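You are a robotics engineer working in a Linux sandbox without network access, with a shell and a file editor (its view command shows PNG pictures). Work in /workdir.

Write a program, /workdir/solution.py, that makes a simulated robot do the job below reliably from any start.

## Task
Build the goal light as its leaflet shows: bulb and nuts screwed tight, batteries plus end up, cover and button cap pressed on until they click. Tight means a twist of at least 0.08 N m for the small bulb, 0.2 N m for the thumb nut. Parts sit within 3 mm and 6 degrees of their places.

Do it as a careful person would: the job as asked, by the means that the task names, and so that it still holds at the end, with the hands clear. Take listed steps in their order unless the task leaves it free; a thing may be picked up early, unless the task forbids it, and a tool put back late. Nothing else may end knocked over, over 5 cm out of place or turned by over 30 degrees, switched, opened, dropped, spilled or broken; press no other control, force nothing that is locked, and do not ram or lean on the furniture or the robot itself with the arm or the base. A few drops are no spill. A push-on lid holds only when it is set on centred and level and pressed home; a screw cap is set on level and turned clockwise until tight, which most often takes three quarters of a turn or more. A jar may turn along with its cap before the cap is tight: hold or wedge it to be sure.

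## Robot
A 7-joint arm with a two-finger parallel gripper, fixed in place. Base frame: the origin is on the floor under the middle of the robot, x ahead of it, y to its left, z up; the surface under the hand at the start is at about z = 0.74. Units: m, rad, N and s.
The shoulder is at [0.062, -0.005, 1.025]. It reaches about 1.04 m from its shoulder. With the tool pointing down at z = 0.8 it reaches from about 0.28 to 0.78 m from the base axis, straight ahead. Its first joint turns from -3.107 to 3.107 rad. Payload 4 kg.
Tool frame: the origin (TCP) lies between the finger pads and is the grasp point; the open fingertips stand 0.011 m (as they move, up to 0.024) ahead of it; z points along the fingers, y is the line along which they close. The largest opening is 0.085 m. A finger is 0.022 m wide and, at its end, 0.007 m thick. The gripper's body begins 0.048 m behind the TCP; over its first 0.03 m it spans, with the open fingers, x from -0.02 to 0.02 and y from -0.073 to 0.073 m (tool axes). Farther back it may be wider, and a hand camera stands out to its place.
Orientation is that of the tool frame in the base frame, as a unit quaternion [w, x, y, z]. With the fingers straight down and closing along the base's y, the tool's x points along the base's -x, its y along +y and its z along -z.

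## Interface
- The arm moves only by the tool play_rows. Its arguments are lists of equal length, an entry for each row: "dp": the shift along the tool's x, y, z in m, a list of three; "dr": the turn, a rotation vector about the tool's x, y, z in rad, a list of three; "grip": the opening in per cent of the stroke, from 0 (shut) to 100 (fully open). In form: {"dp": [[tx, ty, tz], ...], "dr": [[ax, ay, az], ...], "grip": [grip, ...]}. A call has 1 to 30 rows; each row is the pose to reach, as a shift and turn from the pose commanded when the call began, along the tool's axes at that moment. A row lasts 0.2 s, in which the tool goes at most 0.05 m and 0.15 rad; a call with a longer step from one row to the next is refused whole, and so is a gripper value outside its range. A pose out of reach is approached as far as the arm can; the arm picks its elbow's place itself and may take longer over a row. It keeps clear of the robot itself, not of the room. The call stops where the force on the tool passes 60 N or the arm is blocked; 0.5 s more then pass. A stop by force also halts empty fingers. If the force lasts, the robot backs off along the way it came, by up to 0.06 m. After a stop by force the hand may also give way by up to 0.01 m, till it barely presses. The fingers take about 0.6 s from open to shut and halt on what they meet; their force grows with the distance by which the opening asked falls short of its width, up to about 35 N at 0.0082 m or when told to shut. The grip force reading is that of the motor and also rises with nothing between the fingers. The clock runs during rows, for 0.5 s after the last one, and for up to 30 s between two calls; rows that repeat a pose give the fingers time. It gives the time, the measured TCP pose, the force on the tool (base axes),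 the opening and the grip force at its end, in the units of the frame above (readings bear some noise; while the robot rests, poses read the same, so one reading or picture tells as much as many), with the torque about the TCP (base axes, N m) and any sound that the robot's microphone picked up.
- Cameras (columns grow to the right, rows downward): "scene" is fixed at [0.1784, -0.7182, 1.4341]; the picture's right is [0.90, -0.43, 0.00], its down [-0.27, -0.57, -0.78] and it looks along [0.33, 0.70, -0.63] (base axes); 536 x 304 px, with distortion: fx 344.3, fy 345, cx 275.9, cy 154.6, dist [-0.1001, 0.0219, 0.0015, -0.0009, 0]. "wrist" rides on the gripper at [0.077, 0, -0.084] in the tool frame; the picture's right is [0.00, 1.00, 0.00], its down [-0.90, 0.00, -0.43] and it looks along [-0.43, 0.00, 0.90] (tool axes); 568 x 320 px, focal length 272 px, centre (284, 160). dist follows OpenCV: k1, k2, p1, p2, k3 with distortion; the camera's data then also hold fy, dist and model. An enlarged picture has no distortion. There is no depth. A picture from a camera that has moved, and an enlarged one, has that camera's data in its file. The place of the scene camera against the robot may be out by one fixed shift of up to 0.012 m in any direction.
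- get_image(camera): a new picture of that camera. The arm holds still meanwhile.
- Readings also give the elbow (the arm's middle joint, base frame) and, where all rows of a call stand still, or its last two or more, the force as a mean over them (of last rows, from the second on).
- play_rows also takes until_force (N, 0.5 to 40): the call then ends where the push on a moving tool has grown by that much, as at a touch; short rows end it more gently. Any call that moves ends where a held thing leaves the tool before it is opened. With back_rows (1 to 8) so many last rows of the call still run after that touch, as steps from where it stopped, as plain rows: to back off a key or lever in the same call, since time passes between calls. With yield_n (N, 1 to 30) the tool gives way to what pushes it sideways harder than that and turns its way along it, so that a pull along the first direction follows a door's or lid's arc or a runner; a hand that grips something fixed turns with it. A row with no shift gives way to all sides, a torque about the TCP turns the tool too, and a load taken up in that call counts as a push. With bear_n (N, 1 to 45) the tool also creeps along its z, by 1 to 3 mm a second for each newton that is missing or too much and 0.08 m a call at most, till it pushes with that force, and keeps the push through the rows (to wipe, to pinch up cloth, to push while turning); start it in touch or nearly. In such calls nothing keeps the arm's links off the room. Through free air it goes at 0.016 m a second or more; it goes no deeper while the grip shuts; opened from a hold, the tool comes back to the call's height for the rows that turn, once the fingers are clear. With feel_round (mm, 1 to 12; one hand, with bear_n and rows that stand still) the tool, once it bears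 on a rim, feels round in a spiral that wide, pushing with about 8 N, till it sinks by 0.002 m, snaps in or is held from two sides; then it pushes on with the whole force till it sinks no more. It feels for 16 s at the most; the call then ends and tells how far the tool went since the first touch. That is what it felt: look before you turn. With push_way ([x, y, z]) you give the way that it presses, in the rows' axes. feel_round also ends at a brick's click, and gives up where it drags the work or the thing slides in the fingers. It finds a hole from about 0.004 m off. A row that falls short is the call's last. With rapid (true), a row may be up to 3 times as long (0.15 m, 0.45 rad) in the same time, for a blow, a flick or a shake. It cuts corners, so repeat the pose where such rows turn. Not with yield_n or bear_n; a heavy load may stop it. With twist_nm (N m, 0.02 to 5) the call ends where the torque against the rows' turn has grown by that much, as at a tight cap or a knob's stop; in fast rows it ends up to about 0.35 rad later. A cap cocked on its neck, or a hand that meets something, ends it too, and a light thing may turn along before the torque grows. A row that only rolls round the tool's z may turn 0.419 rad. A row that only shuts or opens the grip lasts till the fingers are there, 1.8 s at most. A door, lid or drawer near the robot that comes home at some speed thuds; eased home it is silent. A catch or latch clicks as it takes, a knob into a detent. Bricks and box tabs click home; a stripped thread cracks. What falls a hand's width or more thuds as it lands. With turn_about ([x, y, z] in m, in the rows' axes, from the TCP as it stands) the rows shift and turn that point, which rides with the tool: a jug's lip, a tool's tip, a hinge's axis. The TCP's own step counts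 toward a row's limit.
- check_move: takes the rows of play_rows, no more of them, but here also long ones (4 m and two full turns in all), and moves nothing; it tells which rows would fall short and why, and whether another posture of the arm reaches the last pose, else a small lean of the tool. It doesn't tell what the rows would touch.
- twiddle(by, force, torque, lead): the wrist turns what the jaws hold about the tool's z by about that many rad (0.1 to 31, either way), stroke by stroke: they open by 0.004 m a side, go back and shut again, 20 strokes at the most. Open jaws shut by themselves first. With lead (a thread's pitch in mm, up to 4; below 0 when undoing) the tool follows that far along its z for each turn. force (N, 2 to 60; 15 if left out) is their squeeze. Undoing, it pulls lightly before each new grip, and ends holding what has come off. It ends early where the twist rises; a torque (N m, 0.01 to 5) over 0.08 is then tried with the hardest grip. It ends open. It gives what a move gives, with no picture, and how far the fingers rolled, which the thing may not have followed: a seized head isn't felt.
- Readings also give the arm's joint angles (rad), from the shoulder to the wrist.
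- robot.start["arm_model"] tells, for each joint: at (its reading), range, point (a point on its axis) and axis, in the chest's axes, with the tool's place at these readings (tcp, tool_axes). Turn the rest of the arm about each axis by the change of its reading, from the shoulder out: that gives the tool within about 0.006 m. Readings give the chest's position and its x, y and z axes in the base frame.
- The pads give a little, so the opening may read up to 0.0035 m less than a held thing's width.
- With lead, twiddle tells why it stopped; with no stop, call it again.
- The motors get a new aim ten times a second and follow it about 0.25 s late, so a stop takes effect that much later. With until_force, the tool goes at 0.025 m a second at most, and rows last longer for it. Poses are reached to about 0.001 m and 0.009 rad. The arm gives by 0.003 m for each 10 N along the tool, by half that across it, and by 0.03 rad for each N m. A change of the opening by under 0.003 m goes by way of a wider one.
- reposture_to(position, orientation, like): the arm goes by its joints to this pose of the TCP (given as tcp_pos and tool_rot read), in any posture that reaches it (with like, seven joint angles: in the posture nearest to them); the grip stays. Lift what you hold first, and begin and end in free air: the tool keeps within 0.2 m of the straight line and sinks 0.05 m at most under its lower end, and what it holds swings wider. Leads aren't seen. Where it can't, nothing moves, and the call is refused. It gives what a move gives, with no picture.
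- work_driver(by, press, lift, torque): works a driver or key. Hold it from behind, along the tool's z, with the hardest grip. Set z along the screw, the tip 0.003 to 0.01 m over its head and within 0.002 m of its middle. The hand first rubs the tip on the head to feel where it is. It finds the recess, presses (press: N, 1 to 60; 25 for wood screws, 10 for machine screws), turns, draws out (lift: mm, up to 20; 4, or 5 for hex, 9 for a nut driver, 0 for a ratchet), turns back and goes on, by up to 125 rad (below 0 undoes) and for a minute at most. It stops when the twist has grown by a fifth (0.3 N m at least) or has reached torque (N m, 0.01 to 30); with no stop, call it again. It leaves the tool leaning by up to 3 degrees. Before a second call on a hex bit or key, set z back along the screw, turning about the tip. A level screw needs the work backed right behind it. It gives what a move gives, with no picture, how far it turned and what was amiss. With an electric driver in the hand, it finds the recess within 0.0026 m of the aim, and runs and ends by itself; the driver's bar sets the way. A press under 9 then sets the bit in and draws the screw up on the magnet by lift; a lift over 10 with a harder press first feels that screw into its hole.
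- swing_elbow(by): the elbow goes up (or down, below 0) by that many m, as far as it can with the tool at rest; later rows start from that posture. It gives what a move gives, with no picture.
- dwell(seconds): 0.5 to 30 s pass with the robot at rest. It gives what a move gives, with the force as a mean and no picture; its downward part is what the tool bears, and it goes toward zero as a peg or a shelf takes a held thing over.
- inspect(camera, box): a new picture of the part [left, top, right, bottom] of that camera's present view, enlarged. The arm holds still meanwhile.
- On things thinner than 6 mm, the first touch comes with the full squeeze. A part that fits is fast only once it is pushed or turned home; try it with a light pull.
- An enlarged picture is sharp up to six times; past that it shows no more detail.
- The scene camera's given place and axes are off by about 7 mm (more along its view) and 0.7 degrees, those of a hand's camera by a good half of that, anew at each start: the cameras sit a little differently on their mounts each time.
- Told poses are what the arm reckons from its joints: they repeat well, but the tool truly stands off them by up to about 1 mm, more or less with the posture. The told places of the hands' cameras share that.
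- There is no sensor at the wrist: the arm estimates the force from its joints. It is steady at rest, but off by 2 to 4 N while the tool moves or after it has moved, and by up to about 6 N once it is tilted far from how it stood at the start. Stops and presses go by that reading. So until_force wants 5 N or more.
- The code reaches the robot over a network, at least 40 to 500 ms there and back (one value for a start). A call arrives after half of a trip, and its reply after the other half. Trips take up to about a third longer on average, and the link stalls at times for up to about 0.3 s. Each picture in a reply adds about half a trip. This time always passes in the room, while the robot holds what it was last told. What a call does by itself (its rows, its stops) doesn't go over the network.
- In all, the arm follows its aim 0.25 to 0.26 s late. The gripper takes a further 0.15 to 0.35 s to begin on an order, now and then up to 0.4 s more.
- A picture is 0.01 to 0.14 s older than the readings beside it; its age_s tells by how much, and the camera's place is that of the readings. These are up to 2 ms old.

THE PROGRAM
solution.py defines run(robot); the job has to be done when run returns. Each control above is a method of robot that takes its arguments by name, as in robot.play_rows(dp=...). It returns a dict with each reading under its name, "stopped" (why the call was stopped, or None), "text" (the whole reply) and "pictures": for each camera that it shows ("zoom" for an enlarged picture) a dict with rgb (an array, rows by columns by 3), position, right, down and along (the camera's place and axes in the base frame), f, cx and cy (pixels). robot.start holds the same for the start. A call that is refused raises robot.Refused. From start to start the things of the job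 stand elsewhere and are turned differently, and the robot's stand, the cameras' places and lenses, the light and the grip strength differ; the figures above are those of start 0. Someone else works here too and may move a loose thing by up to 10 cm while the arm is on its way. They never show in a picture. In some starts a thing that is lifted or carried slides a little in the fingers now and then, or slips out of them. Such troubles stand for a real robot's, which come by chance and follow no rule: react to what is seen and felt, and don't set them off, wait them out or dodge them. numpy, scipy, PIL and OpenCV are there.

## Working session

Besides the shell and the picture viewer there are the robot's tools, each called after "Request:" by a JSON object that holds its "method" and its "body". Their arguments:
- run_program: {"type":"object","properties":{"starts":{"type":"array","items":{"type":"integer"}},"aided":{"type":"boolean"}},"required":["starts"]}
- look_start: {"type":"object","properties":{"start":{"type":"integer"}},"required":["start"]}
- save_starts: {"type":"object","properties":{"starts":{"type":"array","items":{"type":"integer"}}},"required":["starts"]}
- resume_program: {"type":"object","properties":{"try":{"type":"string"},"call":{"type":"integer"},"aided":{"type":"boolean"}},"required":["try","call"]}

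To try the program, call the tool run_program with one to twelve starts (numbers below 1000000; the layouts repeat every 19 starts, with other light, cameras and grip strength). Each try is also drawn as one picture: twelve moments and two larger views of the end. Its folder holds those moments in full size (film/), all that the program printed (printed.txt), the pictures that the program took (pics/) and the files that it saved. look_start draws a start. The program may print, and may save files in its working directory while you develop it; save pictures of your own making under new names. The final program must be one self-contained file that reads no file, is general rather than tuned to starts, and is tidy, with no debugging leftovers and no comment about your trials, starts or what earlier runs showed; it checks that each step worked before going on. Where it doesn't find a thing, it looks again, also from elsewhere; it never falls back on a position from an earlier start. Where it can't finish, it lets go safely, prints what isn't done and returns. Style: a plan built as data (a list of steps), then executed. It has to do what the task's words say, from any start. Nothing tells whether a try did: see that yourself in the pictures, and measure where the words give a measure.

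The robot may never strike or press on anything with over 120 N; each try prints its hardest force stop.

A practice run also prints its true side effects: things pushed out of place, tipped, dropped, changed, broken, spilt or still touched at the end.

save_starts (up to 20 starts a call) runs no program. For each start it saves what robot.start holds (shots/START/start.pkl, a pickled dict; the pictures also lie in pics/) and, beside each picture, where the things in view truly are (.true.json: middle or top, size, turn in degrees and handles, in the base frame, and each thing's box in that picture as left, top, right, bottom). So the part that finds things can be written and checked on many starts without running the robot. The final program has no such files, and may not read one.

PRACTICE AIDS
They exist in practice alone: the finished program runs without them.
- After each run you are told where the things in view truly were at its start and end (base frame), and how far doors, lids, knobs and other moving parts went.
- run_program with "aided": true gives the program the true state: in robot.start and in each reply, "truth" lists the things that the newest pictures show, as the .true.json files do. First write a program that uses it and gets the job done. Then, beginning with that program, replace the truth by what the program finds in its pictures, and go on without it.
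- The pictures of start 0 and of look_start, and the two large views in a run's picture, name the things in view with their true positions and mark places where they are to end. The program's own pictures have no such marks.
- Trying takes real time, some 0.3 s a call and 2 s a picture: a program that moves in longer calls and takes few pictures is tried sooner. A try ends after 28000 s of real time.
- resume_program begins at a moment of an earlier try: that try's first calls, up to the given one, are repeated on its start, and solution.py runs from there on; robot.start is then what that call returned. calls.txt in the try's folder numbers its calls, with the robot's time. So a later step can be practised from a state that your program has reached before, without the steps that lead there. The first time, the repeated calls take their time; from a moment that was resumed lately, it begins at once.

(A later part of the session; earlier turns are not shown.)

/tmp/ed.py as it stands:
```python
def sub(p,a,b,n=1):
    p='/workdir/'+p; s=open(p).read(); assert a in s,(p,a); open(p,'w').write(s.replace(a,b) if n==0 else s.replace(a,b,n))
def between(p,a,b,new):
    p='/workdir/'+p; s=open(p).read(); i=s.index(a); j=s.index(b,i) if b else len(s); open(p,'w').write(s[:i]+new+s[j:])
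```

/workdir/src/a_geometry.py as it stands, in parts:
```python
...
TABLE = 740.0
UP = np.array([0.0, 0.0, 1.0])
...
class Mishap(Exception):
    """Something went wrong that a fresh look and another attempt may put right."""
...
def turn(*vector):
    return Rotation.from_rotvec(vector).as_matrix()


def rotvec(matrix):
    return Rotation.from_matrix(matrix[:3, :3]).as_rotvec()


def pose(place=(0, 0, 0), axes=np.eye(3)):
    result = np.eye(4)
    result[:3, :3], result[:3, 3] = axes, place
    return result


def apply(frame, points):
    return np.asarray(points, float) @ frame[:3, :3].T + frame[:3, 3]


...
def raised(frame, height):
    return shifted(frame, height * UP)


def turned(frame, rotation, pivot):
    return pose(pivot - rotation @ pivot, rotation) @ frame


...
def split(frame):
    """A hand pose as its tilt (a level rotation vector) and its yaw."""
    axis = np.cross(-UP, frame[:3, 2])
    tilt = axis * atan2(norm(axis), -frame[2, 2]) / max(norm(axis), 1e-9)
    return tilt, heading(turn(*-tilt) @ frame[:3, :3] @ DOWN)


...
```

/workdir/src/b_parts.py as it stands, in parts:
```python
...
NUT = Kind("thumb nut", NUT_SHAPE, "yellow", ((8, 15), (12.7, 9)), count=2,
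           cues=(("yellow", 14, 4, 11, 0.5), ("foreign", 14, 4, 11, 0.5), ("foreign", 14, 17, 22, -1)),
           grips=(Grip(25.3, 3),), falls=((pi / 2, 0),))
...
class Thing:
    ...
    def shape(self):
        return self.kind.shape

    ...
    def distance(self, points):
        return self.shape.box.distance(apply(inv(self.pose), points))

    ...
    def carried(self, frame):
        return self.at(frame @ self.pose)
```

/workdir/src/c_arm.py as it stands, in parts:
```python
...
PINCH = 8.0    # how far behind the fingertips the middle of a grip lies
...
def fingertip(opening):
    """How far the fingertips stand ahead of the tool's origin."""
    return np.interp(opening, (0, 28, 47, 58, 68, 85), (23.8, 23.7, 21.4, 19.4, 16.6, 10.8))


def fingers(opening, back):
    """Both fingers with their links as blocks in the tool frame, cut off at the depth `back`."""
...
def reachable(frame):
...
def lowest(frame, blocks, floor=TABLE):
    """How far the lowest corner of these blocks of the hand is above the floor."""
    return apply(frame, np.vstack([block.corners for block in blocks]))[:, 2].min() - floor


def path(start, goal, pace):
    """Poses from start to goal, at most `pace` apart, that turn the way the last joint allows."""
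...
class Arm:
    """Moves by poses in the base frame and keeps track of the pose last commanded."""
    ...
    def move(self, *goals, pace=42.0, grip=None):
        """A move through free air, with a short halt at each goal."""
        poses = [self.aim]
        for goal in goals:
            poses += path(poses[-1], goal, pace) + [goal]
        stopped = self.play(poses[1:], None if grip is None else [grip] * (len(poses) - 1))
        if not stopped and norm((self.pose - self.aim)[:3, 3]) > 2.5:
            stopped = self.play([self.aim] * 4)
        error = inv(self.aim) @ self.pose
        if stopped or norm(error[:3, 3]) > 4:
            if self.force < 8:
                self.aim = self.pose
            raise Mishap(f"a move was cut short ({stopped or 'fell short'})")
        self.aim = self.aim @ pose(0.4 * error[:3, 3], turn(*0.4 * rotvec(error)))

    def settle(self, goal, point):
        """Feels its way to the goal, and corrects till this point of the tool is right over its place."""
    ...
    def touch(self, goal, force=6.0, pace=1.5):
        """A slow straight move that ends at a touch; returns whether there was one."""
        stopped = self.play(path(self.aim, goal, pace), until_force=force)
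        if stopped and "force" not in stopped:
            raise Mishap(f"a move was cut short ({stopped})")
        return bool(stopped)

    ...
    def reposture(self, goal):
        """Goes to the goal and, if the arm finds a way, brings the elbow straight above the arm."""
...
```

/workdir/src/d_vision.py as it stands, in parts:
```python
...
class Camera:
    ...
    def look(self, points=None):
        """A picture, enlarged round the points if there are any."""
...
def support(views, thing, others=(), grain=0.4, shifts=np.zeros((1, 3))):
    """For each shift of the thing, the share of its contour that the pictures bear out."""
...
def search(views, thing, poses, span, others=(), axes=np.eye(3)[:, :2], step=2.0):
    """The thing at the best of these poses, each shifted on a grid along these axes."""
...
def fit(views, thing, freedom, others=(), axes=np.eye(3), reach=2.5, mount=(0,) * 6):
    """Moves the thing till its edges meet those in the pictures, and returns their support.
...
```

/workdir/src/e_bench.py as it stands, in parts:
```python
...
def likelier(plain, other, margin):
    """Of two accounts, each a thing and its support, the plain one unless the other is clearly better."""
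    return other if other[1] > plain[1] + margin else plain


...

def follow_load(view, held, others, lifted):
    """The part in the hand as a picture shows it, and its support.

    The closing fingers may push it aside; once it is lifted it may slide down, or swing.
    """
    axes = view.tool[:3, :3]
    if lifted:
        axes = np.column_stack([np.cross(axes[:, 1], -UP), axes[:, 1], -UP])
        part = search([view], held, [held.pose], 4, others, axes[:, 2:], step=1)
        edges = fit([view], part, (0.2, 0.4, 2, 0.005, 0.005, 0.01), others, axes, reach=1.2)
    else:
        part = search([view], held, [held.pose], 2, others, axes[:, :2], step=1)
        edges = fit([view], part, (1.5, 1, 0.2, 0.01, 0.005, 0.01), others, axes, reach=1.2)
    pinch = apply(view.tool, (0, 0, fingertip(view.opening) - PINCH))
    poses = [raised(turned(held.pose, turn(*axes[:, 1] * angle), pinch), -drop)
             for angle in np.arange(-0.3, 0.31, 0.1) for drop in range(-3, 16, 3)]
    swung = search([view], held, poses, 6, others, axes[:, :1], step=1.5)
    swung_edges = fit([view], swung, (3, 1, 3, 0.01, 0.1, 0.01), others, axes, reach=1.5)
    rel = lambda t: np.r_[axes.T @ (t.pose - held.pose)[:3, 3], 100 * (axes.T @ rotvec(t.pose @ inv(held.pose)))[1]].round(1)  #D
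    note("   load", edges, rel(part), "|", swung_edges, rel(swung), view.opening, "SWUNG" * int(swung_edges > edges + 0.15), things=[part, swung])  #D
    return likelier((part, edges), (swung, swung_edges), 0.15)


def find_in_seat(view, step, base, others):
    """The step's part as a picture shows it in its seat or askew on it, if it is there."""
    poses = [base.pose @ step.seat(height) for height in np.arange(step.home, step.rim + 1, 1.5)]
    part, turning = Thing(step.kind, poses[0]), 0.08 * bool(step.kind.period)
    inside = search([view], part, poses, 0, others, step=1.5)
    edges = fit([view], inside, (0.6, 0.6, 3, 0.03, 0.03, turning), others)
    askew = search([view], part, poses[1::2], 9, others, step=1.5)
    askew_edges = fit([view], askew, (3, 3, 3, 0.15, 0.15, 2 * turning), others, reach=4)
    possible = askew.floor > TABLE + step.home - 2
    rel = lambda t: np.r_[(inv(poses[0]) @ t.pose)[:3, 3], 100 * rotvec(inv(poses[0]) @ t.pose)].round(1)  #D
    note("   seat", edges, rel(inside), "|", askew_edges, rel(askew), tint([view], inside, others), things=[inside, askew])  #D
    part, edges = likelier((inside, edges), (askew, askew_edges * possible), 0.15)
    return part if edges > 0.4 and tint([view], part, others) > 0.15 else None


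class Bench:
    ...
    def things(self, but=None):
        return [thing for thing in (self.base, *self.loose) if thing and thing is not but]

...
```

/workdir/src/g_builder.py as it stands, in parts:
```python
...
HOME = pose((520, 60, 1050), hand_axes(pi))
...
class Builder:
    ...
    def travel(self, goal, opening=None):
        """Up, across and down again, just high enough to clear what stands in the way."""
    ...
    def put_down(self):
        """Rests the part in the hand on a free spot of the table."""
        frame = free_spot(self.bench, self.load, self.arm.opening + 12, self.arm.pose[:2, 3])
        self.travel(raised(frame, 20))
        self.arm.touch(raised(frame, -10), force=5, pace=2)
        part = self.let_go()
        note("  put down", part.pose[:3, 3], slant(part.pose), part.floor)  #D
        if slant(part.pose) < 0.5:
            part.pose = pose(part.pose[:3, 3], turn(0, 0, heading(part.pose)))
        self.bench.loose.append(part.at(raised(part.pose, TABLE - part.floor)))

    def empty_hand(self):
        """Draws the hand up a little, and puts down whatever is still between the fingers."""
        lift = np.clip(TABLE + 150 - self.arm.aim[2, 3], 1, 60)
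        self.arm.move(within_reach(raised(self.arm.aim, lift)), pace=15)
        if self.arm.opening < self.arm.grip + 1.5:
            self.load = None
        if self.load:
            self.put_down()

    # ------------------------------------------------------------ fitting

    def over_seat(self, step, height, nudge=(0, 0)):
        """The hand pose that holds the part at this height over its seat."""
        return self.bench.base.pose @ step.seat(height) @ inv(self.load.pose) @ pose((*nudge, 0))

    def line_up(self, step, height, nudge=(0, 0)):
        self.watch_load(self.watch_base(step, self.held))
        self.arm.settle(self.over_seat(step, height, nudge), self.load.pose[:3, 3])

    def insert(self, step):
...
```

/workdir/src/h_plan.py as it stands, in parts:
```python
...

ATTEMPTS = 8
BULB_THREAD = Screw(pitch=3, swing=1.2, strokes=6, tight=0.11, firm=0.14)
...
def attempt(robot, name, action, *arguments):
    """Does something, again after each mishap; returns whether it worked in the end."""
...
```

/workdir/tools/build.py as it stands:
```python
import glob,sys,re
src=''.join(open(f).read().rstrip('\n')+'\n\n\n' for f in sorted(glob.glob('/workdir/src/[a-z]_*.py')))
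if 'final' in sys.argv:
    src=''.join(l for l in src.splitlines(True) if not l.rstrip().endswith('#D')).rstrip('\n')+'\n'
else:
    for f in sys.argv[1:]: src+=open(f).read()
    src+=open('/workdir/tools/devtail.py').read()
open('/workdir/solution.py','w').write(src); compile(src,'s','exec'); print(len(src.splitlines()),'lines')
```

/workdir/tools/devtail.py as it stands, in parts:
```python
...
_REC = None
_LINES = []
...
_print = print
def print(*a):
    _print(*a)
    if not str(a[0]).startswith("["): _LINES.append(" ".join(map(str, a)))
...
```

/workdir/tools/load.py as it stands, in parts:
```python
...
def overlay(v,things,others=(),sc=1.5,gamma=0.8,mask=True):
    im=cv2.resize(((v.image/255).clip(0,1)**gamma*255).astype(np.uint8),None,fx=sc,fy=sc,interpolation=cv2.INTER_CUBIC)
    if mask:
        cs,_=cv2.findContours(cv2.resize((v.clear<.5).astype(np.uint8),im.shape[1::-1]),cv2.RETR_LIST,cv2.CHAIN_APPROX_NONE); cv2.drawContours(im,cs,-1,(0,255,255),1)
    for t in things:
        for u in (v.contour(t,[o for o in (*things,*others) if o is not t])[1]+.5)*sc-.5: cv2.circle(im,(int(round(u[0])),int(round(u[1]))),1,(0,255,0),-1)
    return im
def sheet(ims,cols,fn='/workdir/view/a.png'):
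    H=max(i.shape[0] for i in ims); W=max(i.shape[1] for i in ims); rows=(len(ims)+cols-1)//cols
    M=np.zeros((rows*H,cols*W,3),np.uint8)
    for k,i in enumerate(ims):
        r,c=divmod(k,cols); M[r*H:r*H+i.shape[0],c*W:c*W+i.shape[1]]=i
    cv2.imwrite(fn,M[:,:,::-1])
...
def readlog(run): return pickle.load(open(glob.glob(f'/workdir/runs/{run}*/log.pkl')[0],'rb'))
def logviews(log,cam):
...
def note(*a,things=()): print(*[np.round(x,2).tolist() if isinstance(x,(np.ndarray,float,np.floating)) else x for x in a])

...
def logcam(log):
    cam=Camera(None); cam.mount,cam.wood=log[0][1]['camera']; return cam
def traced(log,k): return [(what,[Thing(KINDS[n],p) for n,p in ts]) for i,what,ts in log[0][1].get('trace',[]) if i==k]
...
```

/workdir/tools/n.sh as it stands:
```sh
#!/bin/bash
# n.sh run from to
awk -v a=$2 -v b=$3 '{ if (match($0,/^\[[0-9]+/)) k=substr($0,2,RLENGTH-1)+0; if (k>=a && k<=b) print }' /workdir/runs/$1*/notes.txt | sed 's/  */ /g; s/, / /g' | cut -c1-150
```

```bash
cd /workdir; tools/n.sh 022_start13 125 182 | cut -c1-130; cat > /tmp/a.py <<'EOF'
from load import *
ims=[]
for run,ks in (('022_start11',[141,145]),('022_start13',[250,253,259,350])):
    log=readlog(run); V=logviews(log,logcam(log))
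    for k in ks:
        ts=[ts for w,ts in traced(log,k) if w=='load'][0]
        im=overlay(V[k],ts[1:2] if k in (145,253) else ts[:1],sc=1.1,mask=False); cv2.putText(im,str(k),(4,16),0,0.55,(255,255,0),2); ims.append(im)
sheet(ims,2)
EOF
tools/py /tmp/a.py
```

```text
[125 270s] confirm lens [485.91 402.23] 0.87 0.15
[128 276s] closed 57.0 [0.19 -0.03 0.2]
[129 276s] load 0.82 [-0.4 0.0 -0.0 -0.0] | 0.82 [-0.1 -0.0 -1.1 -0.3] 57.0 
[132 282s] base 0.75 [0.44 -0.38] 1.28
[132 282s] load 0.83 [0.1 0.0 1.6 0.1] | 0.83 [0.1 0.0 1.7 0.1] 56.7 
[135 287s] base 0.76 [-0.17 0.09] 0.87
[135 287s] load 0.86 [0.0 -0.0 0.6 0.0] | 0.86 [0.0 -0.0 0.7 0.7] 56.7 
[140 295s] down False 28.87 [0.45 -0.04] []
[143 299s] base 0.74 [0.18 0.09] 8.45
[143 299s] seat 0.89 [0.6 -0.0 1.5 -0.3 -0.7 0.0] | 0.89 [0.7 -0.0 1.4 -0.3 -0.7 0.0] 0.7400000095367432
[143 299s] == set the guard
[143 299s] take guard slant 0.0 lean 0 roll 0.26 open 42 room 40.0 direct
[146 304s] confirm guard [481.41 536.46] 0.69 1.1
[149 307s] confirm guard [481.21 536.78] 0.7 0.44
[152 312s] closed 24.1 [0.89 0.02 0.19]
[153 312s] load 0.69 [-0.2 0.1 0.0 0.1] | 0.69 [-0.2 0.2 0.2 0.3] 24.1 
[156 318s] base 0.68 [-0.38 -0.05] 3.67
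[156 318s] load 0.44 [-0.2 -0.1 1.1 -0.3] | 0.44 [-0.5 -0.2 1.8 -0.4] 24.1 
[162 329s] base 0.77 [0.51 -0.01] 1.35
[162 329s] load 0.41 [-0.1 -0.0 0.4 -0.1] | 0.41 [-0.4 -0.2 1.7 0.8] 24.1 
[168 338s] down True 38.64 [0.57 -0.75] []
[169 340s] down True 38.84 [-0.33 -0.95] []
[171 342s] base 0.76 [-0.21 -0.02] 1.64
[171 342s] load 0.41 [-0.4 0.0 -0.2 -0.4] | 0.42 [-0.7 -0.0 0.9 0.4] 24.1 
[174 348s] down True 38.93 [0.42 0.04] []
[175 350s] down True 38.93 [0.48 0.14] []
[177 351s] base 0.71 [0.06 -0.09] 1.32
[177 351s] load 0.24 [-0.2 -0.1 -0.3 -0.2] | 0.42 [-2.2 -0.1 1.2 -0.8] 24.1 SWUNG
```

View /workdir/view/a.png

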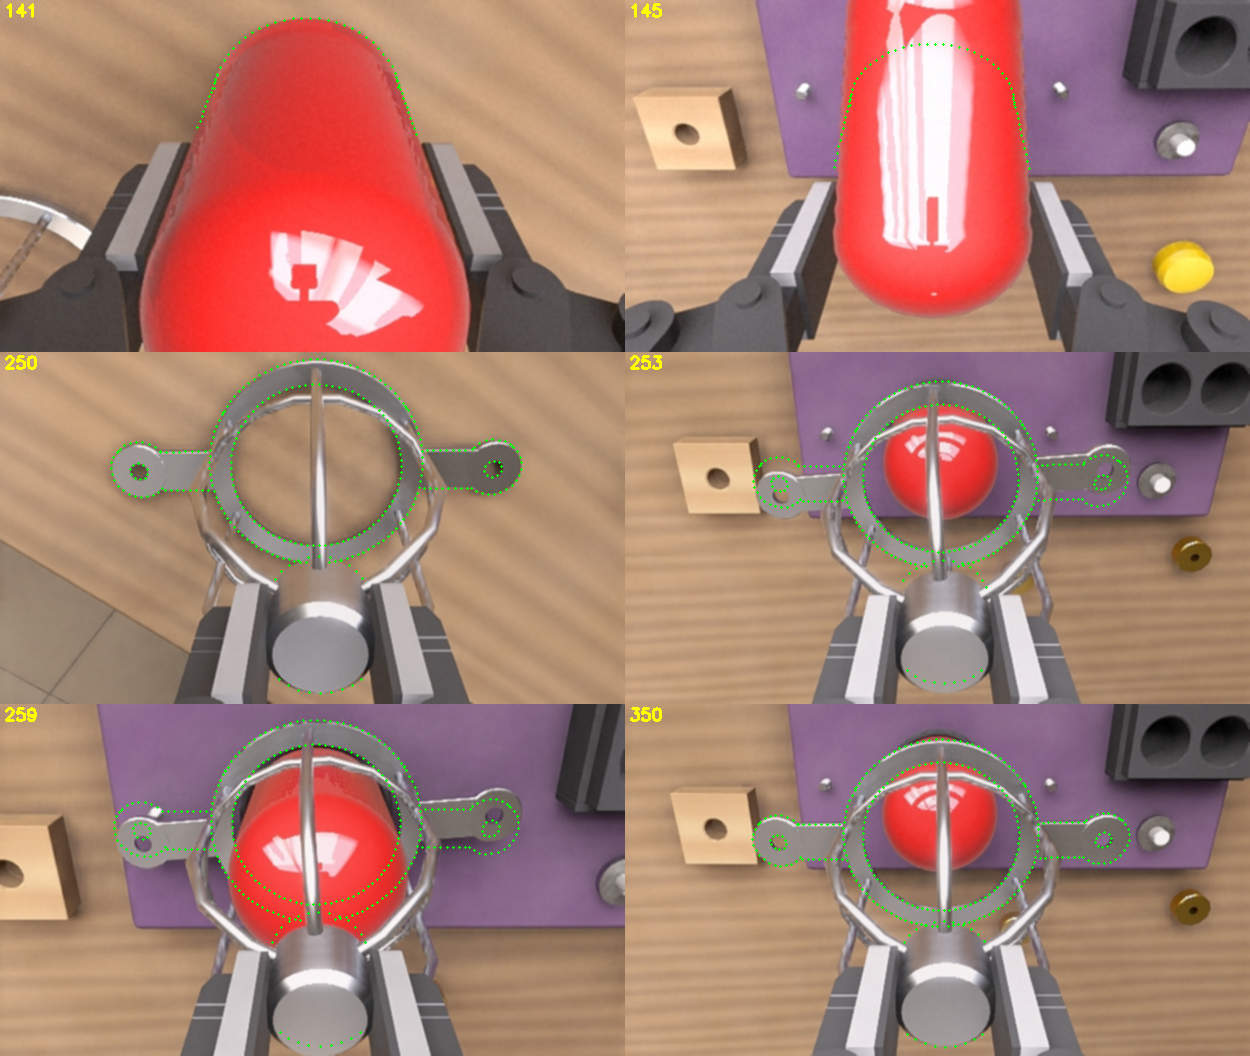

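```bash
cd /workdir; cat > /tmp/a.py <<'EOF'
from load import *
log=readlog('022_start11')
for i in range(141,156):
    n,kw,o=log[i]
    if 'tcp_pos' in o: print(i,n,len(kw.get('dp',[])),np.round(np.array(kw['dp'][-1])*1e3,1) if 'dp' in kw else '',np.round(np.array(o['tcp_pos'])*1e3,1),np.round(o['force'],1),round(o['opening']*1e3,1),(o['stopped'] or '')[:50],round(o['t'],1),[r for r in o['text'].splitlines() if r.startswith('heard')])
EOF
tools/py /tmp/a.py; for s in 14 15; do tools/n.sh 022_start$s 0 999 | grep -A3 -B3 "found" | grep -v "elbow\|==\|load\|While" | cut -c1-140; done; tools/n.sh 022_start16 118 145
```

```text
142 play_rows 6 [   0.     0.  -109.7] [557.8 402.3 901.4] [0.2 1.1 0.2] 57.3  300.3 []
143 play_rows 10 [-194.4  188.7   12.4] [519.2 133.2 892.7] [3.2 1.1 3.5] 56.7  303.1 []
144 play_rows 4 [-0.  0.  0.] [519.3 133.2 892.6] [3.2 0.9 3.2] 56.7  304.7 []
146 play_rows 2 [ 0.  0. -1.] [519.3 133.2 892.6] [3.2 1.  3.2] 56.7  306.8 []
147 play_rows 2 [0. 0. 0.] [519.3 133.2 892.6] [3.2 1.1 2.9] 56.7  308.4 []
148 play_rows 9 [  74.  -178.6   81.2] [591.8 313.6 814.1] [-3. -1.  9.] 56.7  310.9 []
149 play_rows 4 [0. 0. 0.] [591.9 313.6 813.9] [-2.6 -0.5  9.6] 56.7  312.5 []
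150 play_rows 16 [ 0.4  1.  31.1] [591.5 313.3 779.9] [-1.8  1.2  5.1] 56.7  316.4 []
151 play_rows 1 [0. 0. 0.] [591.4 313.3 779.9] [-0.4  1.7 -0.2] 68.5  318.5 []
152 play_rows 13 [  -0.1    0.  -295.6] [ 594.6  312.4 1072.8] [ 0.4  1.6 -1. ] 68.5  322.1 []
153 play_rows 4 [0. 0. 0.] [ 594.4  312.5 1072.4] [ 0.4  1.8 -0.2] 68.5  323.7 []
154 play_rows 2 [-0. -0. -1.] [ 594.6  312.6 1073.6] [0.4 2.5 0.3] 68.5  324.8 []
155 play_rows 2 [-0.  -0.  -3.3] [ 594.8  312.2 1076.7] [-0.1  0.6 -0.4] 68.5  326.1 []
[27 40s] calibrated True [619.8 84.7] [-0.38 -0.18 2.29]
[27 40s] found n cap:1.47 lens:1.36 cover:1.32 rest:1.28 b nut:1.26 b nut:1.26 ttery:1.22 ector:1.21 guard:1.20 bulb:1.18 ttery:1.14
[27 40s] take bulb slant 0.0 lean 0 roll 2.27 open 46 room 17.65 direct
[30 51s] confirm bulb [732.02 151.25] 0.63 0.48
[33 53s] confirm bulb [732.18 151.58] 0.7 0.37
--
[292 704s] found n cap:1.47 rest:1.44 cover:1.35 ttery:1.28 ttery:1.21L
[292 704s] take battery slant 1.57 lean -0.8 roll 1.81 open 44.2 room 39.84 
[297 722s] confirm battery [550.34 -138.04] 0.75 1.64
[301 725s] confirm battery [550.13 -137.93] 0.72 0.24
--
[347 786s] !!!!
[361 804s] found n cap:1.50 cover:1.36 rest:1.28 ttery:1.16L
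[361 804s] take battery slant 1.57 lean 1.6 roll 1.56 open 44.2 room 37.67 
[364 819s] confirm battery [540.42 -188.08] 0.52 1.91
[367 821s] confirm battery [541.22 -187.9] 0.64 0.84
[27 52s] calibrated True [619.61 35.06] [-0.21 -1.08 2.11]
[27 52s] found n cap:1.48 lens:1.43 rest:1.42 cover:1.35 b nut:1.30 ector:1.29 b nut:1.26 bulb:1.22 ttery:1.16 ttery:1.14 guard:1.13
[27 52s] take bulb slant 0.0 lean 0 roll 1.33 open 46 room 17.33 direct
[30 63s] confirm bulb [728.69 -11.22] 0.73 1.62
[33 66s] confirm bulb [728.56 -11.34] 0.75 0.17
--
[165 346s] !!!!
[179 369s] found n cap:1.47 rest:1.46 cover:1.38 b nut:1.31 b nut:1.28 ttery:1.19 ttery:1.01
[179 369s] take thumb nut slant 0.0 lean 0 roll -0.83 open 43.3 room 15.51 direct
[182 383s] confirm thumb nut [700.1 -231.54] 0.76 1.22
[185 386s] confirm thumb nut [699.98 -231.14] 0.74 0.42
--
[309 849s] !!!!
[323 872s] found rest:1.43 n cap:1.43 cover:1.34 ttery:1.11
[323 872s] take battery slant 0.0 lean 0 roll -0.12 open 44.2 room 14.5 direct
[327 889s] confirm battery [707.65 -278.76] 0.69 0.32
[330 892s] confirm battery [707.5 -278.33] 0.72 0.45
--
[335 901s] !!!!
[349 924s] found n cap:1.47 rest:1.45 cover:1.36 ttery:1.11L
[349 924s] take battery slant 1.57 lean 1.4 roll -1.53 open 44.2 room 6.58 
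[352 942s] confirm battery [730.01 -213.14] 0.56 3.15
[355 945s] confirm battery [730.5 -213.21] 0.58 0.49
--
[377 992s] !!!!
[391 1016s] found n cap:1.48 rest:1.46 cover:1.35 ttery:1.02
[391 1016s] take battery slant 0.0 lean 0 roll -0.01 open 44.2 room 31.09 direct
[394 1030s] confirm battery [582.49 -290.62] 0.67 2.43
[397 1032s] confirm battery [582.15 -290.35] 0.65 0.44
[120 231s] base 0.75 [0.14 -0.16] -2.14
[120 231s] seat 0.88 [0.6 -0.1 1.1 0.2 -1.2 0.0] | 0.88 [0.6 -0.1 1.3 0.2 -1.4 0.0] 0.6800000071525574
[120 231s] == set the guard
[120 231s] take guard slant 0.0 lean 0 roll 0.89 open 42 room 40.0 direct
[123 236s] confirm guard [444.79 350.43] 0.7 1.69
[126 238s] confirm guard [442.57 357.29] 0.06 7.98
[126 238s] !!!!
While trying to set the guard: no guard is where one was expected.
[126 238s] == set the guard
[129 244s] elbow -0.76 -0.38 [-0.16 0.09 0.4]
[141 259s] found rest:1.44 n cap:1.43 cover:1.38 b nut:1.38 b nut:1.29 ttery:1.22 ttery:1.21 guard:1.13
[141 259s] take guard slant 0.0 lean 0 roll 0.84 open 42 room 40.0 direct
[144 271s] confirm guard [528.58 324.84] 0.69 2.23
```

```bash
cd /workdir; cat > /tmp/e.py <<'EOF'
from ed import *
G='src/g_builder.py'; A='src/c_arm.py'
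between('src/e_bench.py','def follow_load(','def find_in_seat','''def follow_load(view, held, others, lifted):
    """The part in the hand as a picture shows it, and its support.

    The closing fingers may push it aside; once it is lifted it may slide down, twist or swing.
    """
    closing = view.tool[:3, 1]
    axes = np.column_stack([np.cross(closing, -UP), closing, -UP])
    pinch = apply(view.tool, (0, 0, fingertip(view.opening) - PINCH))

    def swung(angles, span, step):
        poses = [raised(turned(held.pose, turn(*closing * angle), pinch), -span / 2) for angle in angles]
        part = search([view], held, poses, span, others, axes[:, ::2], step)
        edges = fit([view], part, (3, 1, 3, 0.01, 0.1, 0.03), others, axes, reach=step)
        return part, edges * (part.distance(pinch) < 6)

    twists = np.arange(-14, 15) * 1.5 / held.shape.radius if held.kind.period else [0]
    poses = [held.pose @ pose(axes=turn(0, 0, angle)) for angle in twists]
    span, ways, freedom = (4, axes[:, 2:], (0.2, 0.4, 2)) if lifted else (2, axes[:, :2], (1.5, 1, 0.2))
    part = search([view], held, poses, span, others, ways, step=1)
    plain = part, fit([view], part, (*freedom, 0.005, 0.005, 0.02), others, axes, reach=1.2)
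    best = likelier(plain, other := swung(np.linspace(-0.3, 0.3, 11), 9, 1.5), 0.12)
    if best[1] < 0.42:
        best = likelier(best, other := swung(np.linspace(-pi, pi, 53), 24, 3), 0.15)
    rel = lambda t: np.r_[axes.T @ (t.pose - held.pose)[:3, 3], 100 * (axes.T @ rotvec(t.pose @ inv(held.pose)))[1:]].round(1)  #D
    note("   load", plain[1], rel(part), "|", other[1], rel(other[0]), view.opening, "SWUNG" * int(best is other), things=[part, other[0]])  #D
    return best


''')
between(A,'        error = inv(self.aim) @ self.pose\n','        self.aim = self.aim @ pose(0.4','''        error, pressing = inv(self.aim) @ self.pose, self.force > 8
        if stopped or norm(error[:3, 3]) > (4 if pressing else 9):
            if not pressing:
                self.aim = self.pose
            raise Mishap(f"a move was cut short ({stopped or 'fell short'})")
''')
sub(G,'''        self.travel(raised(frame, 20))
        self.arm.touch(raised(frame, -10), force=5, pace=2)
''','''        spare = lowest(frame, fingers(self.arm.opening, -50)) - 1
        self.travel(raised(frame, 30))
        self.arm.touch(raised(frame, -np.clip(spare, 3, 20)), force=5, pace=2)
''')
sub(G,'''        lift = np.clip(TABLE + 150 - self.arm.aim[2, 3], 1, 60)
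''','''        lift = np.clip(TABLE + 190 - self.arm.aim[2, 3], 1, 60)
''')
sub(G,'''        self.arm.settle(self.over_seat(step, height, nudge), self.load.pose[:3, 3])
''','''        goal = self.over_seat(step, height, nudge)
        if norm(split(goal)[0]) > 0.25 or not reachable(goal):
            raise Mishap(f"the {step.kind.name} has swung too far in the fingers")
        self.arm.settle(goal, self.load.pose[:3, 3])
''')
EOF
tools/py /tmp/e.py; cat > /tmp/a.py <<'EOF'
from load import *
import time
ims=[]
for run,pairs in (('022_start11',[(141,145)]),('022_start13',[(250,253),(250,259),(153,156),(347,350)])):
    log=readlog(run); V=logviews(log,logcam(log))
    for k0,k in pairs:
        t0=[ts for w,ts in traced(log,k0) if w=='load'][0][0]
        held=t0.carried(V[k].tool@inv(V[k0].tool)); t=time.time()
        part,e=follow_load(V[k],held,[],True); print(time.time()-t)
        im=overlay(V[k],[part],sc=0.8,mask=False); cv2.putText(im,str(k),(4,16),0,0.55,(255,255,0),2); ims.append(im)
sheet(ims,3)
EOF
tools/py /tmp/a.py
```

```text
   load 0.05 [0.0, -0.2, 5.1, 0.1, -0.0] | 0.47 [-33.4, 0.0, -16.6, -154.4, 0.5] 56.7 SWUNG
0.28563594818115234
   load 0.27 [-0.0, -0.0, 4.1, -0.0, -2.7] | 0.07 [28.7, -0.4, -173.0, 262.1, -0.6] 24.1 
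0.577125072479248
   load 0.34 [0.1, 0.4, 0.4, 0.1, -13.1] | 0.1 [45.0, 1.4, -170.2, 261.6, 1.8] 24.1 
0.6094107627868652
   load 0.62 [-0.2, -0.1, 1.1, -0.2, 7.8] | 0.46 [-0.5, -0.1, 1.7, -0.0, -1.2] 24.1 
0.24386143684387207
   load 0.63 [0.0, 0.0, -0.0, 0.1, 0.0] | 0.63 [0.0, -0.0, -0.0, 0.2, -0.0] 24.1 
0.24686670303344727
```

View /workdir/view/a.png

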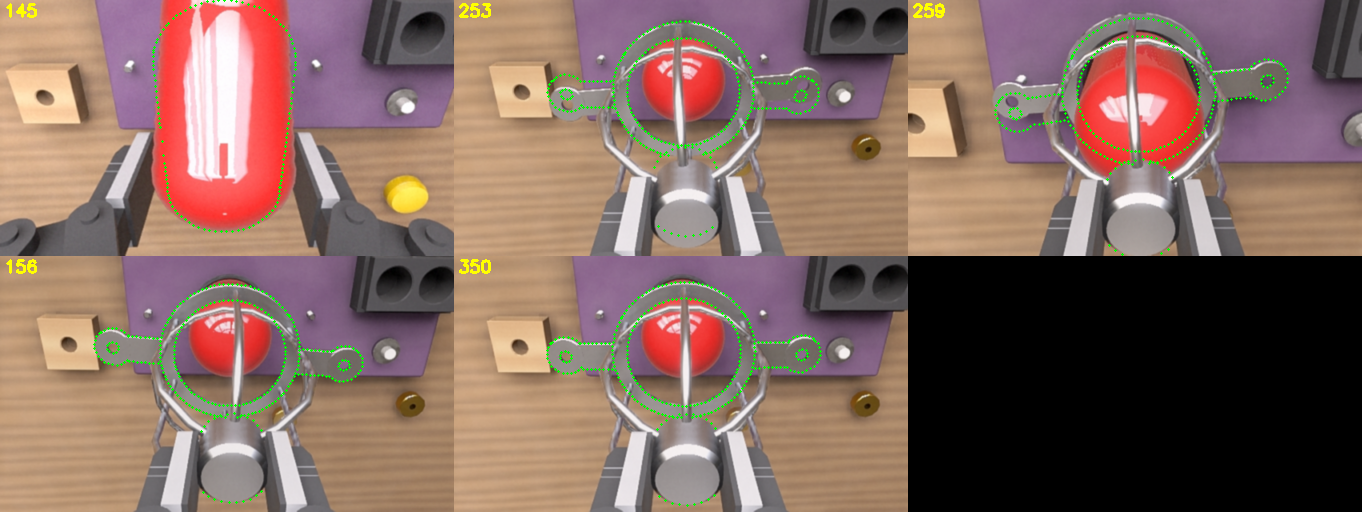

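```bash
cd /workdir; cat > /tmp/e.py <<'EOF'
from ed import *
G='src/g_builder.py'; A='src/c_arm.py'
between('src/e_bench.py','def follow_load(','def find_in_seat','''def twists(thing):
    """The thing's pose, turned a little either way about its own axis."""
    angles = np.arange(-14, 15) * 1.5 / thing.shape.radius if thing.kind.period else [0]
    return [thing.pose @ pose(axes=turn(0, 0, angle)) for angle in angles]


def follow_load(view, held, others, lifted=True, swing=0.3):
    """The part in the hand as a picture shows it, and its support.

    The closing fingers may push it aside; once it is lifted it may slide down, twist or swing.
    """
    closing = view.tool[:3, 1]
    axes = np.column_stack([np.cross(closing, -UP), closing, -UP])
    span, ways, freedom = (4, axes[:, 2:], (0.2, 0.4, 2)) if lifted else (2, axes[:, :2], (1.5, 1, 0.2))
    slid = search([view], held, twists(held), span, others, ways, step=1)
    slid_edges = fit([view], slid, (*freedom, 0.005, 0.005, 0.02), others, axes, reach=1.2)

    pinch = apply(view.tool, (0, 0, fingertip(view.opening) - PINCH))
    span, step = (9, 1.5) if swing < 0.5 else (18, 3)
    poses = [raised(turned(held.pose, turn(*closing * angle), pinch), -span / 2)
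             for angle in np.arange(-swing, swing + 0.01, 0.04 * step)]
    swung = search([view], held, poses, span, others, axes[:, ::2], step)
    swung = search([view], swung, twists(swung), 3, others, axes[:, ::2], 1.5)
    swung_edges = fit([view], swung, (3, 1, 3, 0.01, 0.1, 0.03), others, axes, reach=step)
    rel = lambda t: np.r_[axes.T @ (t.pose - held.pose)[:3, 3], 100 * (axes.T @ rotvec(t.pose @ inv(held.pose)))[1:]].round(1)  #D
    note("   load", slid_edges, rel(slid), "|", swung_edges, rel(swung), view.opening, "SWUNG" * int(swung_edges > slid_edges + 0.12), things=[slid, swung])  #D
    return likelier((slid, slid_edges), (swung, swung_edges * (swung.distance(pinch) < 6)), 0.12)


''')
sub(G,'''        if self.load:
            self.put_down()
''','''        if self.load:
            part, edges = follow_load(self.camera.look(), self.held, self.bench.things(), swing=pi)
            if edges > 0.4:
                self.load.pose = inv(self.arm.pose) @ part.pose
            self.put_down()
''')
EOF
tools/py /tmp/e.py; cat > /tmp/a.py <<'EOF'
from load import *
import time
ims=[]
for run,pairs in (('022_start11',[(141,145)]),('022_start13',[(250,253),(250,259),(153,156),(153,177),(347,350)])):
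    log=readlog(run); V=logviews(log,logcam(log))
    for k0,k in pairs:
        t0=[ts for w,ts in traced(log,k0) if w=='load'][0][0]
        held=t0.carried(V[k].tool@inv(V[k0].tool)); t=time.time()
        part,e=follow_load(V[k],held,[],True,pi if k==145 else .3); print(time.time()-t)
        im=overlay(V[k],[part],sc=0.8,mask=False); cv2.putText(im,str(k),(4,16),0,0.55,(255,255,0),2); ims.append(im)
sheet(ims,3)
EOF
tools/py /tmp/a.py
```

```text
   load 0.05 [0.0, -0.2, 5.1, 0.1, -0.0] | 0.51 [-35.5, 0.2, -8.1, -91.7, 0.1] 56.7 SWUNG
0.24186396598815918
   load 0.27 [-0.0, -0.0, 4.1, -0.0, -2.7] | 0.61 [3.5, -0.0, 1.6, 1.1, -7.6] 24.1 SWUNG
0.3701930046081543
   load 0.34 [0.1, 0.4, 0.4, 0.1, -13.1] | 0.3 [-13.2, -0.2, 13.4, -5.8, 14.6] 24.1 
0.3950979709625244
   load 0.62 [-0.2, -0.1, 1.1, -0.2, 7.8] | 0.61 [-0.4, -0.2, 1.6, 0.1, 7.9] 24.1 
0.38533949851989746
   load 0.32 [-0.6, 0.8, -4.0, -0.6, 7.8] | 0.41 [-3.9, 0.2, -1.0, -5.8, 11.1] 24.1 
0.40636539459228516
   load 0.63 [0.0, 0.0, -0.0, 0.1, 0.0] | 0.63 [0.0, -0.0, -0.0, 0.2, -0.0] 24.1 
0.3811180591583252
```

View /workdir/view/a.png

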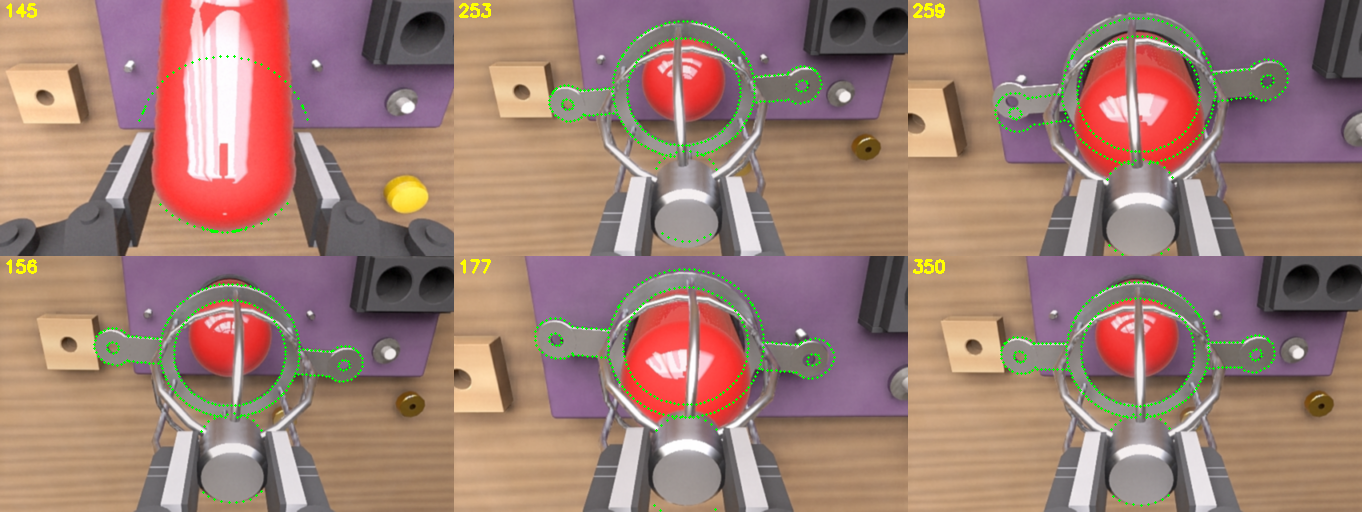

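```bash
cd /workdir; cat > /tmp/a.py <<'EOF'
from load import *
import os
for d in sorted(glob.glob('/workdir/runs/02*')):
    run=os.path.basename(d); log=readlog(run); last=None
    for i,(n,kw,o) in enumerate(log):
        if isinstance(o,str) or 'tcp_pos' not in o: continue
        if n=='play_rows' and len(kw['dp'])==1 and not np.any(np.abs(kw['dp'][0])>1e-6) and o['grip_force']>8: last=(i,o['t'],np.array(o['tcp_pos']),o['opening'])
        if o['stopped'] and 'left the tool' in o['stopped']:
            print(run,i,'calls after grasp',i-last[0],'dt',round(o['t']-last[1],1),'moved',np.round(1e3*(np.array(o['tcp_pos'])-last[2])),'w',round(last[3]*1e3),o['stopped'][8:18],'of',len(kw['dp']))
EOF
tools/py /tmp/a.py
```

```text
020_start6 126 calls after grasp 2 dt 2.8 moved [ -1.   0. 111.] w 58 in row 6:  of 6
020_start6 155 calls after grasp 3 dt 2.9 moved [-0. -1. 44.] w 57 in row 1:  of 12
020_start8 363 calls after grasp 3 dt 5.2 moved [-17. 279.  75.] w 39 in row 10: of 10
021_start8 195 calls after grasp 2 dt 2.7 moved [-0. -1. 96.] w 26 in row 5:  of 5
022_start14 276 calls after grasp 3 dt 3.9 moved [67. 76. 85.] w 26 in row 7:  of 12
022_start14 347 calls after grasp 3 dt 2.7 moved [-0.  1. 95.] w 26 in row 1:  of 12
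022_start15 165 calls after grasp 2 dt 3.6 moved [  0.  -1. 160.] w 25 in row 8:  of 8
022_start15 309 calls after grasp 2 dt 3.1 moved [-1. -0. 95.] w 26 in row 5:  of 5
022_start15 335 calls after grasp 2 dt 3.3 moved [ 0. -0. 96.] w 26 in row 5:  of 5
022_start15 377 calls after grasp 3 dt 7.8 moved [-31. -81. 263.] w 26 in row 11: of 30
```

```bash
cd /workdir; cat > dev/stress.py <<'EOF'

# ---- practice only: lets parts fall on purpose, to exercise the recovery
import random as _random
_DROP = dict(left=None, done=set(), step=None)
_FAR = 420
_take, _play, _install = Builder.take, Arm.play, Builder.install
def _take2(self, thing, grasp):
    _DROP["left"] = None
    _take(self, thing, grasp)
    if _DROP["step"] not in _DROP["done"] and (grasp.direct or _random.random() < 0.3):
        _DROP["left"] = _random.uniform(30, _FAR)
def _play2(self, poses, grips=None, **options):
    if _DROP["left"] is None or options or (grips and grips[0] != self.grip):
        if grips and grips[0] != self.grip: _DROP["left"] = None
        return _play(self, poses, grips, **options)
    run = np.cumsum([norm((b - a)[:3, 3]) for a, b in zip([self.aim] + poses, poses)])
    if run[-1] < _DROP["left"]:
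        _DROP["left"] -= run[-1]
        return _play(self, poses, grips)
    k, grip = int(np.searchsorted(run, _DROP["left"])), self.grip
    rows = (poses + [poses[-1]] * 4)[:k + 4]
    _DROP["left"] = None; _DROP["done"].add(_DROP["step"])
    _play(self, rows, [grip] * k + [self.opening + 7] * 4)
    note("  DROP at", self.pose[:3, 3], self.sounds)
    _play(self, [self.aim], [grip])
    return "practice drop"
def _install2(self, step):
    _DROP["step"] = step.name
    _install(self, step)
Builder.take, Arm.play, Builder.install = _take2, _play2, _install2
PLAN = [replace(s, screw=None, home=37.5) if s.kind is NUT else s for s in PLAN]
def run(robot):
    _random.seed(int(robot.start["pictures"]["scene"]["rgb"].sum()))
    builder = Builder(robot)
    builder.arm.reposture(HOME)
    for step in PLAN:
        if not attempt(robot, step.name, builder.install, step):
            print("FAILED", step.name)
    attempt(robot, "withdraw", builder.withdraw)
EOF
cat >> tools/devtail.py <<'EOF'
_QUIETPRINT = ("practice drop",)
_print2 = print
def print(*a):
    if any(q in str(a[0]) for q in _QUIETPRINT) or str(a[0]).endswith("!!!!") or (len(a) > 1 and a[1] == "!!!!"):
        return _LINES.append(" ".join(map(str, a))) if not str(a[0]).startswith("[") else None
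    _print(f"[{len(_REC.log)-1}]", *a); _LINES.append(" ".join(map(str, a)))
EOF
sed -i 's/^ATTEMPTS = 8/ATTEMPTS = 8/' src/h_plan.py; python3 tools/build.py dev/stress.py
```

```text
1614 lines
```

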